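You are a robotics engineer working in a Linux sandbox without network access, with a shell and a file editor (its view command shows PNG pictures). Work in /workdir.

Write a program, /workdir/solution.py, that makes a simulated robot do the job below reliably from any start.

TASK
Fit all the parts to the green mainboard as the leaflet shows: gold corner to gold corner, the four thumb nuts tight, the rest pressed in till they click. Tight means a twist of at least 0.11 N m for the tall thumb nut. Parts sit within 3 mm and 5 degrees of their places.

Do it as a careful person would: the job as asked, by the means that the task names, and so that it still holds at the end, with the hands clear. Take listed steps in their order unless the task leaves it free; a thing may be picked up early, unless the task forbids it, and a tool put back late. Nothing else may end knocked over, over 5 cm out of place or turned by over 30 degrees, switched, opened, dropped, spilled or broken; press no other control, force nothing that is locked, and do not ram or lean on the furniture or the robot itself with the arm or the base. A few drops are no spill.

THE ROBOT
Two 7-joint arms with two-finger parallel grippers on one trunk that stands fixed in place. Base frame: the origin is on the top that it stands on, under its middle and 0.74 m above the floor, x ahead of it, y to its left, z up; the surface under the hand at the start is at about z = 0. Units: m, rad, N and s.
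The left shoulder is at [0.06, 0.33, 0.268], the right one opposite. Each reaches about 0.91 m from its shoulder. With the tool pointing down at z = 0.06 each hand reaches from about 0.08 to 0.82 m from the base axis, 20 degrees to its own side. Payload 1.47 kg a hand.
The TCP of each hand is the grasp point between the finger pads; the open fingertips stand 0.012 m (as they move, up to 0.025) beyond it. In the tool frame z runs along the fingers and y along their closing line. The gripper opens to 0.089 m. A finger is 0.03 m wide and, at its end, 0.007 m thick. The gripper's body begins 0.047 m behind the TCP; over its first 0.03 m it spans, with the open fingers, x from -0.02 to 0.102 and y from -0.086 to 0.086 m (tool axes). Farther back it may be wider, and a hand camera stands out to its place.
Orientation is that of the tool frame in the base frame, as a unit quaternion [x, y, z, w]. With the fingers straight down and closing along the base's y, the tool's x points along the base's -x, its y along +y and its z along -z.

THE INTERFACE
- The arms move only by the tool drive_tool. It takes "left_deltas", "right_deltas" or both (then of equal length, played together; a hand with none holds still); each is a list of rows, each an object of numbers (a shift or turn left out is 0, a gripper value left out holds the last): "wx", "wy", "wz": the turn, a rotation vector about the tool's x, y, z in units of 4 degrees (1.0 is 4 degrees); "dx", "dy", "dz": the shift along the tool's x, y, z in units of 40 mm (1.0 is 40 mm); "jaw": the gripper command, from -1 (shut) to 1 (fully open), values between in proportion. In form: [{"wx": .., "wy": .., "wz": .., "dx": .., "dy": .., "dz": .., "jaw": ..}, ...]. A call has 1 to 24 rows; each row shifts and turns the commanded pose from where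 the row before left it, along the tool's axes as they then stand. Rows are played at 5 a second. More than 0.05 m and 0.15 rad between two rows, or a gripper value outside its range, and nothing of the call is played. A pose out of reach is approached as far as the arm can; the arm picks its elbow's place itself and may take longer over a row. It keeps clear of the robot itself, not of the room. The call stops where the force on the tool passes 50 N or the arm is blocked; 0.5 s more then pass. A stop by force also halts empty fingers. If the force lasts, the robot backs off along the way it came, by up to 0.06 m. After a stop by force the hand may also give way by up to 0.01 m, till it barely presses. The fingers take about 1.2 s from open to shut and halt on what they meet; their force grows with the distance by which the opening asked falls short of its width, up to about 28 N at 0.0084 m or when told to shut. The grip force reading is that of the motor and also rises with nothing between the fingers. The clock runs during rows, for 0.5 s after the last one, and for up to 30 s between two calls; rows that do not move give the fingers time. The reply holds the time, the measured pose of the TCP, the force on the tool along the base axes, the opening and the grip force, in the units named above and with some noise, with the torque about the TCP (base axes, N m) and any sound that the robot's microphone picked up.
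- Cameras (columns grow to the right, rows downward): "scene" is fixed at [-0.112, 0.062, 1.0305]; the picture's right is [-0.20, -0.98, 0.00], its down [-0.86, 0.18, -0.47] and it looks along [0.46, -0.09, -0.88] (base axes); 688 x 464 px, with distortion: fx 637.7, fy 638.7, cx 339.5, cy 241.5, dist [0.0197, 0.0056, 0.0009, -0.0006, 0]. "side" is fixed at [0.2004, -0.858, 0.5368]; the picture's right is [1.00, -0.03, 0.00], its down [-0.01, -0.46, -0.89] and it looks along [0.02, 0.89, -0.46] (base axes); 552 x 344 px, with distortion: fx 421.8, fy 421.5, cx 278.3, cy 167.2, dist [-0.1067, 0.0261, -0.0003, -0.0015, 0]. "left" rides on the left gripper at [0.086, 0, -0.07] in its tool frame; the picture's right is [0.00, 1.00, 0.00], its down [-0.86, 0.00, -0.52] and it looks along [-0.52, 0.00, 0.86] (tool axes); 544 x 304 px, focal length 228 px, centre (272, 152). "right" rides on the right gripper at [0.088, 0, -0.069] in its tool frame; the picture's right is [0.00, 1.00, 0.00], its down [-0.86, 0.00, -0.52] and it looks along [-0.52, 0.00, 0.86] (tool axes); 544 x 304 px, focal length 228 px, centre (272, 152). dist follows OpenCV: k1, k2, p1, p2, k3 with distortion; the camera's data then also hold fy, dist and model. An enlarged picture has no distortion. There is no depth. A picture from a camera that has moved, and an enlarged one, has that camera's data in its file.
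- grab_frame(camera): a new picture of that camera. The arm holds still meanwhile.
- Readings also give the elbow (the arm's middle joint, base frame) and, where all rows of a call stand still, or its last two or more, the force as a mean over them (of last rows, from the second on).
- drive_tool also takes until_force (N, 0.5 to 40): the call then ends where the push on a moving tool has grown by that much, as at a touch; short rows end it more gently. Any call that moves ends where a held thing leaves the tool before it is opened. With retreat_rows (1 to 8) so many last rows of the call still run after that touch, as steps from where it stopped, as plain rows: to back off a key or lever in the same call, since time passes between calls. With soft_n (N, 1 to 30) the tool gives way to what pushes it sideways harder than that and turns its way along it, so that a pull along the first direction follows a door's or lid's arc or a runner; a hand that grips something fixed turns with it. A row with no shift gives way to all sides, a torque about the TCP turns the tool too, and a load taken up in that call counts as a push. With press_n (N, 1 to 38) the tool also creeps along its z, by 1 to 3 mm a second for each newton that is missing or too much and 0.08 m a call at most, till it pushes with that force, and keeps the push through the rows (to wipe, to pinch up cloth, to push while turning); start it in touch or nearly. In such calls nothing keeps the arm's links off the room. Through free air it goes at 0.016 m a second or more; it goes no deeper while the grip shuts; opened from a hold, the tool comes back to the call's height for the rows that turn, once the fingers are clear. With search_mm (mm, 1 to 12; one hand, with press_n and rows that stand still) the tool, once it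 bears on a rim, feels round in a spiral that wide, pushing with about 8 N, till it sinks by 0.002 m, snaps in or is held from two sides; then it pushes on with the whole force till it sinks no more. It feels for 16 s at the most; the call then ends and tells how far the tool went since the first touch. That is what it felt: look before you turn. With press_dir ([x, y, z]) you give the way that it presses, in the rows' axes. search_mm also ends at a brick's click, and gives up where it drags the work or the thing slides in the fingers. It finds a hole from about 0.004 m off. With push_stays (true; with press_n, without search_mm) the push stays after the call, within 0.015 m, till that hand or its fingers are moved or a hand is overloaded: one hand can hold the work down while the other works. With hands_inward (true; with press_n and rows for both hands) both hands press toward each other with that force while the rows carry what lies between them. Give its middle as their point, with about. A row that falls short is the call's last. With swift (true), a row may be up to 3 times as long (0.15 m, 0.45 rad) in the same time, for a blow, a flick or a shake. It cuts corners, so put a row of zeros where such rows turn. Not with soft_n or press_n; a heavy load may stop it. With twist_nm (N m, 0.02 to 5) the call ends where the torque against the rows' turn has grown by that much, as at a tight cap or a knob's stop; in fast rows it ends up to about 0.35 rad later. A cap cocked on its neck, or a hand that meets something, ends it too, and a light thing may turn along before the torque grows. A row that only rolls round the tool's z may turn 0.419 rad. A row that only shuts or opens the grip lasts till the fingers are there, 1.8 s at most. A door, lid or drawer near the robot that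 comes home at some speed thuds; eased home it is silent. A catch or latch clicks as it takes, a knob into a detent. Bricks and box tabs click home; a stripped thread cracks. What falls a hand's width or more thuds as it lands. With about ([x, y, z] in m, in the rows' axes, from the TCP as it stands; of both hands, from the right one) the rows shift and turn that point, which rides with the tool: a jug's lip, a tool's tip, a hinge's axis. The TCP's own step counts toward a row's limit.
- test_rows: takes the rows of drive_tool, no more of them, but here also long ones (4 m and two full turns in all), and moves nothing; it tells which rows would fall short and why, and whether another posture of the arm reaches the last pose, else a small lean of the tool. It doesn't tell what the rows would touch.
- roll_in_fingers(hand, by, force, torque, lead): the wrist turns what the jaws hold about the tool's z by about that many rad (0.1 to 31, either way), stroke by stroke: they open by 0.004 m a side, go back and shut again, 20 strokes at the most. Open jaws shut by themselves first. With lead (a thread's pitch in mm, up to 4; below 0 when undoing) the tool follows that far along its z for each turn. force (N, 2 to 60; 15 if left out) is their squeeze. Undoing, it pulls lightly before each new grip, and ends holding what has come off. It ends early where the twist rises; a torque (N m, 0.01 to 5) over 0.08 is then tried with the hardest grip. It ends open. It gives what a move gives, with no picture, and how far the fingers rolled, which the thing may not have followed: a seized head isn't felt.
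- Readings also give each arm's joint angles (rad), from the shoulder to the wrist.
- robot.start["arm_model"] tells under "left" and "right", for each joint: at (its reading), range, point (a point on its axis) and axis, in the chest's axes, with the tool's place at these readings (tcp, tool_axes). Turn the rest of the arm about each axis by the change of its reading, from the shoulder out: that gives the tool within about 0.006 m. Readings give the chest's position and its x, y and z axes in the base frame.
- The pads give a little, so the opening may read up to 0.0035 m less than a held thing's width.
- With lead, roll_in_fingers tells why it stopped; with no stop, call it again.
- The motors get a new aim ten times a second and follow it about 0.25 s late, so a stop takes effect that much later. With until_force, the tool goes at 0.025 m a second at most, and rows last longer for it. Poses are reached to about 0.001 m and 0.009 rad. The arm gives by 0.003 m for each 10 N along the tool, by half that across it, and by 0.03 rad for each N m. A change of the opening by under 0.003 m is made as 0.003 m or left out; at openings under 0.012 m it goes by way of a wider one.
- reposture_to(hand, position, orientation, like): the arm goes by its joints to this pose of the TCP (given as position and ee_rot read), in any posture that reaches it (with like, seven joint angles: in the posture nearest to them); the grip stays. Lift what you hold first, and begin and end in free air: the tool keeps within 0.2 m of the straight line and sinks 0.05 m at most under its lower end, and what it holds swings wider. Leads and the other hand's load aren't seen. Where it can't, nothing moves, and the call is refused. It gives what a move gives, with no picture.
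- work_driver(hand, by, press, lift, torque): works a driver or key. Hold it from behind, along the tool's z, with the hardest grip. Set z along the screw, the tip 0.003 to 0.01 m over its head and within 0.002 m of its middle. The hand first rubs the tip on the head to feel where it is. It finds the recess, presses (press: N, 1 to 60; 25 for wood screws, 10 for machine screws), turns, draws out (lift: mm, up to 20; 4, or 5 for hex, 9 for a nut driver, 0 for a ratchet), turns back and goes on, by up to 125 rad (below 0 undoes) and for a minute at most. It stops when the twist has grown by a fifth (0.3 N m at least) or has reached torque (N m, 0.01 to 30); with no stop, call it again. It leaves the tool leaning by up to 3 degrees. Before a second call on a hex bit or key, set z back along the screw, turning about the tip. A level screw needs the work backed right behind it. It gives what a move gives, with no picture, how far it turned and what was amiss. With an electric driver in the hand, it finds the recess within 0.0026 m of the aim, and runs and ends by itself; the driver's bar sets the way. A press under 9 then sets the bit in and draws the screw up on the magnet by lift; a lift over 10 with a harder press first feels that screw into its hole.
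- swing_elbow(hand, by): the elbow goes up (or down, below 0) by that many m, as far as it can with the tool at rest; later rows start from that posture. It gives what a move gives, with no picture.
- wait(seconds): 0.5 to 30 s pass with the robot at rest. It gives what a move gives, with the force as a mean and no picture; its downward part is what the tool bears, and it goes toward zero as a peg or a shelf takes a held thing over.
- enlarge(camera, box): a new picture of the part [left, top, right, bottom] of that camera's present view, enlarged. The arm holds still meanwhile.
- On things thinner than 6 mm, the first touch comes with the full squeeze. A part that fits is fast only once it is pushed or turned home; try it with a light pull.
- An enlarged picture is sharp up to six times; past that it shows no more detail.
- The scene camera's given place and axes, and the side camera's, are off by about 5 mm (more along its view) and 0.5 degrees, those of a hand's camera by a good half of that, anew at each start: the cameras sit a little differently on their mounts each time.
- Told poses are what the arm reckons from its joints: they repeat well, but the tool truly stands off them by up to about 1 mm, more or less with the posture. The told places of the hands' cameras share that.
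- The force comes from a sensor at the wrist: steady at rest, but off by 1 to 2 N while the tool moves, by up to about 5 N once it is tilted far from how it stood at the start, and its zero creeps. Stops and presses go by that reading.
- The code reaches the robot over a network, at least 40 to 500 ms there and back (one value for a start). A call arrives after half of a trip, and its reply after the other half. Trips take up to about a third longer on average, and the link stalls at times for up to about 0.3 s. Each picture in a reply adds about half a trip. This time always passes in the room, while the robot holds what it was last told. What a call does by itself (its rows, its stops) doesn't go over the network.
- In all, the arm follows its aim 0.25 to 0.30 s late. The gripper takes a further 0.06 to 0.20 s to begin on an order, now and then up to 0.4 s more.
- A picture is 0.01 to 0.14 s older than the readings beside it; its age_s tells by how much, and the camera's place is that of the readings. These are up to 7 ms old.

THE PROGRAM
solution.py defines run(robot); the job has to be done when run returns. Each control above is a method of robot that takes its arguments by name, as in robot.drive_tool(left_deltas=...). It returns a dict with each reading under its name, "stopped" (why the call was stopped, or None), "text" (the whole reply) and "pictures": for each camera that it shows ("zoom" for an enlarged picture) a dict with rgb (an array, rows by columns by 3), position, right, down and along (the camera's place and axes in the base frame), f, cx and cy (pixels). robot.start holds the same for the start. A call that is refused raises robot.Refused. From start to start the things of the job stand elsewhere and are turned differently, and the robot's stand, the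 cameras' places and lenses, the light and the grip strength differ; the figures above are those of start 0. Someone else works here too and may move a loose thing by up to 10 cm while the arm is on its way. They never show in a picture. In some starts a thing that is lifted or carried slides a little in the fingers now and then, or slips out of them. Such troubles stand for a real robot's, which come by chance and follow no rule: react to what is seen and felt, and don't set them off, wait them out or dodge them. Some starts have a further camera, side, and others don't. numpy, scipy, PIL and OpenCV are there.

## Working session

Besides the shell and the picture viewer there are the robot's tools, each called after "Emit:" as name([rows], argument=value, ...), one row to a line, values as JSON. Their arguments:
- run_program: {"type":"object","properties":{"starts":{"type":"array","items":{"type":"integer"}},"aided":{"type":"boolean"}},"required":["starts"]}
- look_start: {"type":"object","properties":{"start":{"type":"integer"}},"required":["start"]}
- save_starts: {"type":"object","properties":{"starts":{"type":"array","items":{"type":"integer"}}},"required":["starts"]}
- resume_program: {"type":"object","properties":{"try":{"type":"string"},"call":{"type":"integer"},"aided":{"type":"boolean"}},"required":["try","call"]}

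Start 0 reads:
clock: 0.0
left_position: [0.4574, 0.0725, 0.254]
left_ee_rot: [0.0, 1.0, 0.0, 0.0]
left_wrist_force: [0.0, 0.0, 0.0]
left_ft_torque: [0.0, 0.0, 0.0]
left_grip_width: 0.0887
left_finger_force: 0.0
left_joint angles: [0.445, -0.003, 0.131, 1.969, 0.0, 1.176, -2.566]
left_elbow: [0.103, 0.3021, 0.561]
right_position: [0.4632, -0.384, 0.296]
right_ee_rot: [0.001, 1.0, 0.001, 0.0]
right_wrist_force: [0.0, 0.0, 0.0]
right_ft_torque: [0.0, 0.0, 0.0]
right_grip_width: 0.0887
right_finger_force: 0.1
right_joint angles: [-1.052, -0.367, 0.789, 2.093, 0.265, 1.321, 2.777]
right_elbow: [0.0581, -0.2499, 0.555]
chest position: [-0.0, -0.0001, 0.268]
chest axes: [[1.0, 0.0, 0.0], [0.0, 1.0, 0.0], [0.0, 0.0, 1.0]]
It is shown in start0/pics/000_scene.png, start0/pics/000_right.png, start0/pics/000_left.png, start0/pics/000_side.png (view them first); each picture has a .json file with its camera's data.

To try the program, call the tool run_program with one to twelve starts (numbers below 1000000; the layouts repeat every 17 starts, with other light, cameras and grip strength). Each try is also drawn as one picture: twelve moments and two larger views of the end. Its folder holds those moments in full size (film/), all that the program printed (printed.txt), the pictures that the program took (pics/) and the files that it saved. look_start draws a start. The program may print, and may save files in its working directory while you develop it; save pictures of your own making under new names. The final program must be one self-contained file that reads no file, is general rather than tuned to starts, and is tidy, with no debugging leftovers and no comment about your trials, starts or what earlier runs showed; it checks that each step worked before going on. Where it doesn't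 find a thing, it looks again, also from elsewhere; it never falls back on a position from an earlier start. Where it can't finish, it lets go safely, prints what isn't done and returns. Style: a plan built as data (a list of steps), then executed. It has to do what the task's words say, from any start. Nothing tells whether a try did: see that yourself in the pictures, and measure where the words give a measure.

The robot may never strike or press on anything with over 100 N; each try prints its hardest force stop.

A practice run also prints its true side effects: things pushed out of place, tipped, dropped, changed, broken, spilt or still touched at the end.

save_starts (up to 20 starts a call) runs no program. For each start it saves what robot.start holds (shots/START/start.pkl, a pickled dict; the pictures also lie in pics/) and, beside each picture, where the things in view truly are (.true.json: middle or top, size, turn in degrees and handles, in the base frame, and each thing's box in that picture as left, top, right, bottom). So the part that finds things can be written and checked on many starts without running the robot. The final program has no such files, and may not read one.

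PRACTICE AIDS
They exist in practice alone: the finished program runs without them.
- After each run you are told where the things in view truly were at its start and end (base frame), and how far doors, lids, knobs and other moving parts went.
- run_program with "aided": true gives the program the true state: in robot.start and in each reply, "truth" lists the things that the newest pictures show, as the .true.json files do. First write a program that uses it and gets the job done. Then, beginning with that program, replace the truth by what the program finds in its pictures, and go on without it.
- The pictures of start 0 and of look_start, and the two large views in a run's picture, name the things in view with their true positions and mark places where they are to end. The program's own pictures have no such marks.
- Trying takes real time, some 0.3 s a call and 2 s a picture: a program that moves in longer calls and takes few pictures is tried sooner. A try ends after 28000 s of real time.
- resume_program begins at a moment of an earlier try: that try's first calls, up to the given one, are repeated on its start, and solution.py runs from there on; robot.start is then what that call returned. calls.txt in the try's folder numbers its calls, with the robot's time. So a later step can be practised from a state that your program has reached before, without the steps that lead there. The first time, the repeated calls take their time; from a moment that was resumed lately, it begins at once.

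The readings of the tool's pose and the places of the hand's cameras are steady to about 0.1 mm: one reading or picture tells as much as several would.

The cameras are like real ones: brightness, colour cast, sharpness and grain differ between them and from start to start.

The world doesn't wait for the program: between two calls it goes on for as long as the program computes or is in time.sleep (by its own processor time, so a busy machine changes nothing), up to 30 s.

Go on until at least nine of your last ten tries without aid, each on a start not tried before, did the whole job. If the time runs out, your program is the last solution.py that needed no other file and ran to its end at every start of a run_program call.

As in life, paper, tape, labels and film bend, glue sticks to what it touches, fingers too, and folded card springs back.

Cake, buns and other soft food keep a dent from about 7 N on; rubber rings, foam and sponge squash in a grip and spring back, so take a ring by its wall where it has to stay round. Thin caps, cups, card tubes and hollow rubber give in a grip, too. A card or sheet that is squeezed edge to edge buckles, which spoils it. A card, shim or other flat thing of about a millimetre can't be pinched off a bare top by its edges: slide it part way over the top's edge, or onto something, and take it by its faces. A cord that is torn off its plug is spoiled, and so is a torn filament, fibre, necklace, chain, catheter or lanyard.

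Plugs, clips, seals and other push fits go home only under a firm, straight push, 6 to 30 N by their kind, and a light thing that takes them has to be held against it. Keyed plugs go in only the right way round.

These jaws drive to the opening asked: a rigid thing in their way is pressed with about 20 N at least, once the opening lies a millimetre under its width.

```bash
cd /workdir; ls -laR . | head -60; nproc; free -g; python3 -c "import cv2, scipy, numpy; print(cv2.__version__, scipy.__version__, numpy.__version__)"
```

```text
.:
total 16
drwxr-xr-x  4 agent agent 4096 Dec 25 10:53 .
drwxr-xr-x 22 root  root  4096 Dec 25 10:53 ..
drwxr-xr-x  2 agent agent 4096 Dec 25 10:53 pics
drwxr-xr-x  3 agent agent 4096 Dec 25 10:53 start0

./pics:
total 8
drwxr-xr-x 2 agent agent 4096 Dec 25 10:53 .
drwxr-xr-x 4 agent agent 4096 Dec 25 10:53 ..

./start0:
total 12
drwxr-xr-x 3 agent agent 4096 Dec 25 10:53 .
drwxr-xr-x 4 agent agent 4096 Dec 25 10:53 ..
drwxr-xr-x 2 agent agent 4096 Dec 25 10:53 pics

./start0/pics:
total 1316
drwxr-xr-x 2 agent agent   4096 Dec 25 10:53 .
drwxr-xr-x 3 agent agent   4096 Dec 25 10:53 ..
-rw-r--r-- 1 agent agent    193 Jan  1  1970 000_left.json
-rw-r--r-- 1 agent agent 273769 Jan  1  1970 000_left.png
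-rw-r--r-- 1 agent agent    198 Jan  1  1970 000_right.json
-rw-r--r-- 1 agent agent 230996 Jan  1  1970 000_right.png
-rw-r--r-- 1 agent agent    275 Jan  1  1970 000_scene.json
-rw-r--r-- 1 agent agent 521997 Jan  1  1970 000_scene.png
-rw-r--r-- 1 agent agent    278 Jan  1  1970 000_side.json
-rw-r--r-- 1 agent agent 290783 Jan  1  1970 000_side.png
2
               total        used        free      shared  buff/cache   available
Mem:               3           0           3           0           0           3
Swap:              0           0           0
4.12.0 1.16.1 2.3.5
```

View /workdir/start0/pics/000_scene.png

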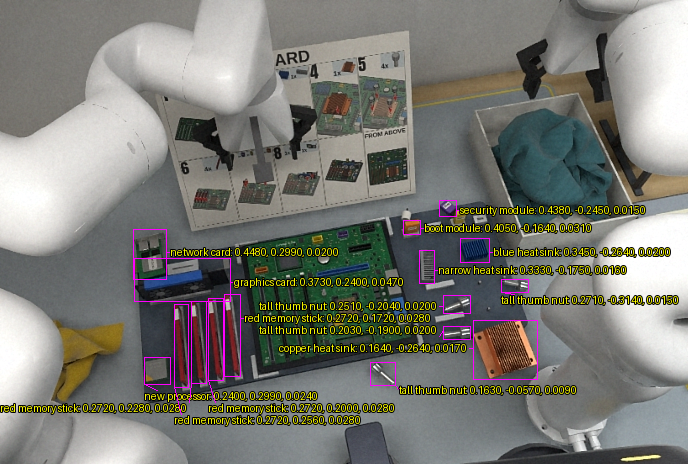

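View /workdir/start0/pics/000_right.png

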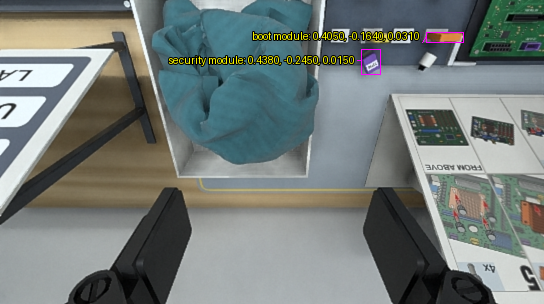

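View /workdir/start0/pics/000_left.png

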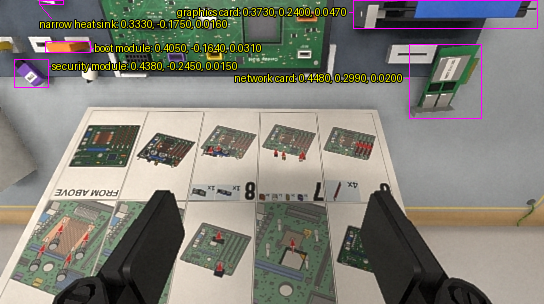

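View /workdir/start0/pics/000_side.png

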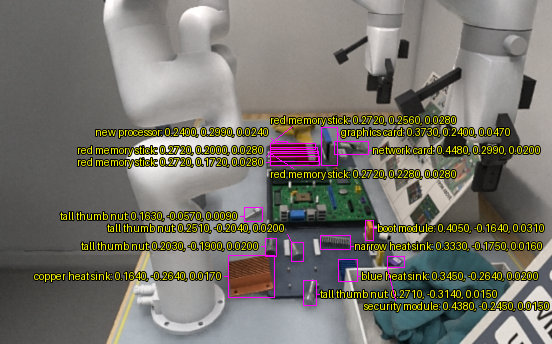

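Emit:
save_starts(starts=[0,1,2,3,4,5,6,7,8,9,10,11,12,13,14,15,16])

```text
shots/0: start.pkl, pics/000_scene.true.json, pics/000_right.true.json, pics/000_left.true.json, pics/000_side.true.json
shots/1: start.pkl, pics/000_scene.true.json, pics/000_right.true.json, pics/000_left.true.json, pics/000_side.true.json
shots/2: start.pkl, pics/000_scene.true.json, pics/000_right.true.json, pics/000_left.true.json, pics/000_side.true.json
shots/3: start.pkl, pics/000_scene.true.json, pics/000_right.true.json, pics/000_left.true.json, pics/000_side.true.json
shots/4: start.pkl, pics/000_scene.true.json, pics/000_right.true.json, pics/000_left.true.json, pics/000_side.true.json
shots/5: start.pkl, pics/000_scene.true.json, pics/000_right.true.json, pics/000_left.true.json, pics/000_side.true.json
shots/6: start.pkl, pics/000_scene.true.json, pics/000_right.true.json, pics/000_left.true.json, pics/000_side.true.json
shots/7: start.pkl, pics/000_scene.true.json, pics/000_right.true.json, pics/000_left.true.json, pics/000_side.true.json
shots/8: start.pkl, pics/000_scene.true.json, pics/000_right.true.json, pics/000_left.true.json, pics/000_side.true.json
shots/9: start.pkl, pics/000_scene.true.json, pics/000_right.true.json, pics/000_left.true.json, pics/000_side.true.json
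shots/10: start.pkl, pics/000_scene.true.json, pics/000_right.true.json, pics/000_left.true.json, pics/000_side.true.json
shots/11: start.pkl, pics/000_scene.true.json, pics/000_right.true.json, pics/000_left.true.json, pics/000_side.true.json
shots/12: start.pkl, pics/000_scene.true.json, pics/000_right.true.json, pics/000_left.true.json, pics/000_side.true.json
shots/13: start.pkl, pics/000_scene.true.json, pics/000_right.true.json, pics/000_left.true.json, pics/000_side.true.json
shots/14: start.pkl, pics/000_scene.true.json, pics/000_right.true.json, pics/000_left.true.json, pics/000_side.true.json
shots/15: start.pkl, pics/000_scene.true.json, pics/000_right.true.json, pics/000_left.true.json, pics/000_side.true.json
shots/16: start.pkl, pics/000_scene.true.json, pics/000_right.true.json, pics/000_left.true.json, pics/000_side.true.json
```

```bash
cd /workdir; cat start0/pics/*.json; ls -R shots | head -40
```

```text
{"position": [0.3707, 0.0738, 0.324], "right": [-0.0017, 1.0, -0.0014], "down": [0.8566, 0.0022, 0.516], "along": [0.516, -0.0003, -0.8566], "f": 228.1, "cx": 272.0, "cy": 152.0, "age_s": 0.04}{"position": [0.3753, -0.3829, 0.3643], "right": [0.0009, 1.0, -0.0004], "down": [0.8561, -0.0005, 0.5168], "along": [0.5168, -0.0008, -0.8561], "f": 228.1, "cx": 272.0, "cy": 152.0, "age_s": 0.043}{"position": [-0.112, 0.062, 1.0305], "right": [-0.1985, -0.9801, 0.0], "down": [-0.8648, 0.1752, -0.4706], "along": [0.4612, -0.0934, -0.8824], "f": 637.7, "cx": 339.5, "cy": 241.5, "fy": 638.7, "dist": [0.0197, 0.0056, 0.0009, -0.0006, 0], "model": "radial", "age_s": 0.03}{"position": [0.2004, -0.858, 0.5368], "right": [0.9996, -0.0274, 0.0], "down": [-0.0126, -0.4594, -0.8882], "along": [0.0243, 0.8878, -0.4595], "f": 421.8, "cx": 278.3, "cy": 167.2, "fy": 421.5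, "dist": [-0.1067, 0.0261, -0.0003, -0.0015, 0], "model": "radial", "age_s": 0.047}shots:
0
1
10
11
12
13
14
15
16
2
3
4
5
6
7
8
9

shots/0:
pics
start.pkl

shots/0/pics:
000_left.json
000_left.png
000_left.true.json
000_right.json
000_right.png
000_right.true.json
000_scene.json
000_scene.png
000_scene.true.json
000_side.json
000_side.png
000_side.true.json

shots/1:
pics
start.pkl
```

```bash
cd /workdir; cat shots/0/pics/000_scene.true.json; echo; python3 -c "
import pickle
s=pickle.load(open('shots/0/start.pkl','rb'))
for k,v in s.items():
    if k=='pictures':
        for c,p in v.items(): print(c,{a:(b.shape if a=='rgb' else b) for a,b in p.items()})
    else: print(k,':',v)
"
```

```text
{"time_s": 0.0, "things": [{"name": "copper heat sink", "centre": [0.164, -0.264, 0.017], "size": [0.084, 0.076, 0.029], "yaw": 95.0, "tilt": 8, "foot_top_z": [-0.003, 0.037], "box": [473, 320, 537, 379]}, {"name": "new processor", "centre": [0.24, 0.299, 0.024], "size": [0.038, 0.038, 0.005], "yaw": -90.0, "tilt": 0, "foot_top_z": [0.022, 0.027], "box": [144, 357, 170, 384]}, {"name": "tall thumb nut", "centre": [0.271, -0.314, 0.015], "size": [0.02, 0.02, 0.042], "yaw": -42.0, "tilt": 104, "foot_top_z": [-0.003, 0.033], "box": [501, 279, 528, 292]}, {"name": "tall thumb nut", "centre": [0.203, -0.19, 0.02], "size": [0.02, 0.02, 0.042], "yaw": 176.0, "tilt": 90, "foot_top_z": [0.007, 0.032], "box": [443, 326, 470, 339]}, {"name": "tall thumb nut", "centre": [0.163, -0.057, 0.009], "size": [0.02, 0.02, 0.042], "yaw": -141.0, "tilt": 81, "foot_top_z": [-0.005, 0.022], "box": [370, 362, 395, 385]}, {"name": "tall thumb nut", "centre": [0.251, -0.204, 0.02], "size": [0.02, 0.02, 0.042], "yaw": 10.0, "tilt": 90, "foot_top_z": [0.006, 0.034], "box": [443, 295, 470, 313]}, {"name": "red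 memory stick", "centre": [0.272, 0.172, 0.028], "size": [0.007, 0.133, 0.032], "yaw": -90.0, "tilt": 0, "foot_top_z": [0.012, 0.044], "box": [224, 294, 240, 376]}, {"name": "red memory stick", "centre": [0.272, 0.2, 0.028], "size": [0.007, 0.133, 0.032], "yaw": -90.0, "tilt": 0, "foot_top_z": [0.012, 0.044], "box": [208, 298, 223, 380]}, {"name": "red memory stick", "centre": [0.272, 0.228, 0.028], "size": [0.007, 0.133, 0.032], "yaw": -90.0, "tilt": 0, "foot_top_z": [0.012, 0.044], "box": [191, 301, 206, 383]}, {"name": "red memory stick", "centre": [0.272, 0.256, 0.028], "size": [0.007, 0.133, 0.032], "yaw": -90.0, "tilt": 0, "foot_top_z": [0.012, 0.044], "box": [174, 304, 188, 387]}, {"name": "graphics card", "centre": [0.373, 0.24, 0.047], "size": [0.149, 0.023, 0.07], "yaw": -90.0, "tilt": 0, "foot_top_z": [0.012, 0.082], "box": [134, 258, 230, 301]}, {"name": "network card", "centre": [0.448, 0.299, 0.02], "size": [0.083, 0.02, 0.06], "yaw": 5.0, "tilt": 91, "foot_top_z": [0.0, 0.04], "box": [133, 229, 166, 279]}, {"name": "narrow heat sink", "centre": [0.333, -0.175, 0.016], "size": [0.058, 0.012, 0.022], "yaw": -13.0, "tilt": 90, "foot_top_z": [0.01, 0.022], "box": [419, 250, 434, 283]}, {"name": "blue heat sink", "centre": [0.345, -0.264, 0.02], "size": [0.04, 0.03, 0.019], "yaw": -90.0, "tilt": 0, "foot_top_z": [0.01, 0.029], "box": [460, 238, 489, 262]}, {"name": "boot module", "centre": [0.405, -0.164, 0.031], "size": [0.026, 0.009, 0.039], "yaw": -90.0, "tilt": 0, "foot_top_z": [0.011, 0.05], "box": [403, 220, 420, 234]}, {"name": "security module", "centre": [0.438, -0.245, 0.015], "size": [0.019, 0.01, 0.031], "yaw": 121.0, "tilt": 90, "foot_top_z": [0.01, 0.02], "box": [439, 200, 456, 216]}]}
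stopped : None
text : clock: 0.0
left_position: [0.4574, 0.0725, 0.254]
left_ee_rot: [0.0, 1.0, 0.0, 0.0]
left_wrist_force: [0.0, 0.0, 0.0]
left_ft_torque: [0.0, 0.0, 0.0]
left_grip_width: 0.0887
left_finger_force: 0.0
left_joint angles: [0.445, -0.003, 0.131, 1.969, 0.0, 1.176, -2.566]
left_elbow: [0.103, 0.3021, 0.561]
right_position: [0.4632, -0.384, 0.296]
right_ee_rot: [0.001, 1.0, 0.001, 0.0]
right_wrist_force: [0.0, 0.0, 0.0]
right_ft_torque: [0.0, 0.0, 0.0]
right_grip_width: 0.0887
right_finger_force: 0.1
right_joint angles: [-1.052, -0.367, 0.789, 2.093, 0.265, 1.321, 2.777]
right_elbow: [0.0581, -0.2499, 0.555]
chest position: [-0.0, -0.0001, 0.268]
chest axes: [[1.0, 0.0, 0.0], [0.0, 1.0, 0.0], [0.0, 0.0, 1.0]]
clock : 0.0
left_position : [0.4574, 0.0725, 0.254]
left_ee_rot : [0.0, 1.0, 0.0, 0.0]
left_wrist_force : [0.0, 0.0, 0.0]
left_ft_torque : [0.0, 0.0, 0.0]
left_grip_width : 0.0887
left_finger_force : 0.0
left_joint angles : [0.445, -0.003, 0.131, 1.969, 0.0, 1.176, -2.566]
left_elbow : [0.103, 0.3021, 0.561]
right_position : [0.4632, -0.384, 0.296]
right_ee_rot : [0.001, 1.0, 0.001, 0.0]
right_wrist_force : [0.0, 0.0, 0.0]
right_ft_torque : [0.0, 0.0, 0.0]
right_grip_width : 0.0887
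right_finger_force : 0.1
right_joint angles : [-1.052, -0.367, 0.789, 2.093, 0.265, 1.321, 2.777]
right_elbow : [0.0581, -0.2499, 0.555]
chest position : [-0.0, -0.0001, 0.268]
chest axes : [[1.0, 0.0, 0.0], [0.0, 1.0, 0.0], [0.0, 0.0, 1.0]]
scene {'position': array([-0.112 ,  0.062 ,  1.0305]), 'right': array([-0.1985, -0.9801,  0.    ]), 'down': array([-0.8648,  0.1752, -0.4706]), 'along': array([ 0.4612, -0.0934, -0.8824]), 'f': 637.7, 'cx': 339.5, 'cy': 241.5, 'fy': 638.7, 'dist': array([ 0.0197,  0.0056,  0.0009, -0.0006,  0.    ]), 'model': 'radial', 'age_s': 0.03, 'rgb': (464, 688, 3)}
right {'position': array([ 0.3753, -0.3829,  0.3643]), 'right': array([ 9.e-04,  1.e+00, -4.e-04]), 'down': array([ 8.561e-01, -5.000e-04,  5.168e-01]), 'along': array([ 5.168e-01, -8.000e-04, -8.561e-01]), 'f': 228.1, 'cx': 272.0, 'cy': 152.0, 'age_s': 0.043, 'rgb': (304, 544, 3)}
left {'position': array([0.3707, 0.0738, 0.324 ]), 'right': array([-0.0017,  1.    , -0.0014]), 'down': array([0.8566, 0.0022, 0.516 ]), 'along': array([ 5.160e-01, -3.000e-04, -8.566e-01]), 'f': 228.1, 'cx': 272.0, 'cy': 152.0, 'age_s': 0.04, 'rgb': (304, 544, 3)}
side {'position': array([ 0.2004, -0.858 ,  0.5368]), 'right': array([ 0.9996, -0.0274,  0.    ]), 'down': array([-0.0126, -0.4594, -0.8882]), 'along': array([ 0.0243,  0.8878, -0.4595]), 'f': 421.8, 'cx': 278.3, 'cy': 167.2, 'fy': 421.5, 'dist': array([-0.1067,  0.0261, -0.0003, -0.0015,  0.    ]), 'model': 'radial', 'age_s': 0.047, 'rgb': (344, 552, 3)}
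arm_model : {'left': {'at': [0.44454, -0.00314, 0.13038, 1.96908, 0.0007, 1.17635, -2.56616], 'range': [[-3.05433, 3.05433], [-2.02458, 2.05949], [-3.05433, 3.05433], [-0.05236, 3.15905], [-3.05433, 3.05433], [-1.65806, 3.10669], [-3.05433, 3.05433]], 'point': [[0.06, 0.33, 0.0], [0.06, 0.33, 0.0], [0.0592, 0.3304, 0.293], [0.1032, 0.3018, 0.2932], [0.3935, 0.1137, 0.2329], [0.3935, 0.1137, 0.2329], [0.4573, 0.0724, 0.1358]], 'axis': [[0.0, 0.0, -1.0], [0.4301, 0.9028, 0.0], [0.0029, -0.0014, -1.0], [0.5439, 0.8392, 0.0004], [-0.7746, 0.5018, 0.3849], [0.5437, 0.8393, -0.0002], [0.0007, -0.0002, 1.0]], 'slides': [False, False, False, False, False, False, False], 'tcp': [0.4572, 0.0725, -0.014], 'tool_axes': [[-1.0, -0.0006, 0.0007], [-0.0006, 1.0, 0.0002], [-0.0007, 0.0002, -1.0]]}, 'right': {'at': [-1.05331, -0.366, 0.78837, 2.09265, 0.26616, 1.32139, 2.77734], 'range': [[-3.05433, 3.05433], [-2.02458, 2.05949], [-3.05433, 3.05433], [-0.05236, 3.15905], [-3.05433, 3.05433], [-1.65806, 3.10669], [-3.05433, 3.05433]], 'point': [[0.06, -0.33, 0.0], [0.06, -0.33, 0.0], [0.0081, -0.2389, 0.2736], [0.0576, -0.2505, 0.2869], [0.392, -0.357, 0.2748], [0.392, -0.357, 0.2748], [0.463, -0.3841, 0.1778]], 'axis': [[0.0, 0.0, 1.0], [0.869, 0.4947, 0.0], [-0.177, 0.311, 0.9338], [0.2851, 0.9243, -0.2538], [0.9049, -0.3469, -0.2468], [0.3582, 0.9336, 0.0011], [0.0004, 0.001, -1.0]], 'slides': [False, False, False, False, False, False, False], 'tcp': [0.4631, -0.3839, 0.028], 'tool_axes': [[-1.0, 0.0021, -0.0004], [0.0021, 1.0, 0.001], [0.0004, 0.001, -1.0]]}}
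```

```bash
cd /workdir; mkdir -p v; python3 -c "
import cv2,numpy as np
ims=[cv2.imread(f'shots/{i}/pics/000_scene.png') for i in range(17)]
print([i.shape for i in ims])
for k in range(0,17,6):
    g=ims[k:k+6]
    g=[cv2.resize(x,(688,464)) for x in g]
    while len(g)<6: g.append(np.zeros_like(g[0]))
    cv2.imwrite(f'v/m{k}.png',np.vstack([np.hstack(g[0:2]),np.hstack(g[2:4]),np.hstack(g[4:6])]))
"; ls shots/*/pics/*side.png
```

```text
[(464, 688, 3), (464, 688, 3), (464, 688, 3), (464, 688, 3), (464, 688, 3), (464, 688, 3), (464, 688, 3), (464, 688, 3), (464, 688, 3), (464, 688, 3), (464, 688, 3), (464, 688, 3), (464, 688, 3), (464, 688, 3), (464, 688, 3), (464, 688, 3), (464, 688, 3)]
shots/0/pics/000_side.png
shots/1/pics/000_side.png
shots/10/pics/000_side.png
shots/11/pics/000_side.png
shots/12/pics/000_side.png
shots/13/pics/000_side.png
shots/14/pics/000_side.png
shots/15/pics/000_side.png
shots/16/pics/000_side.png
shots/2/pics/000_side.png
shots/3/pics/000_side.png
shots/4/pics/000_side.png
shots/5/pics/000_side.png
shots/6/pics/000_side.png
shots/7/pics/000_side.png
shots/8/pics/000_side.png
shots/9/pics/000_side.png
```

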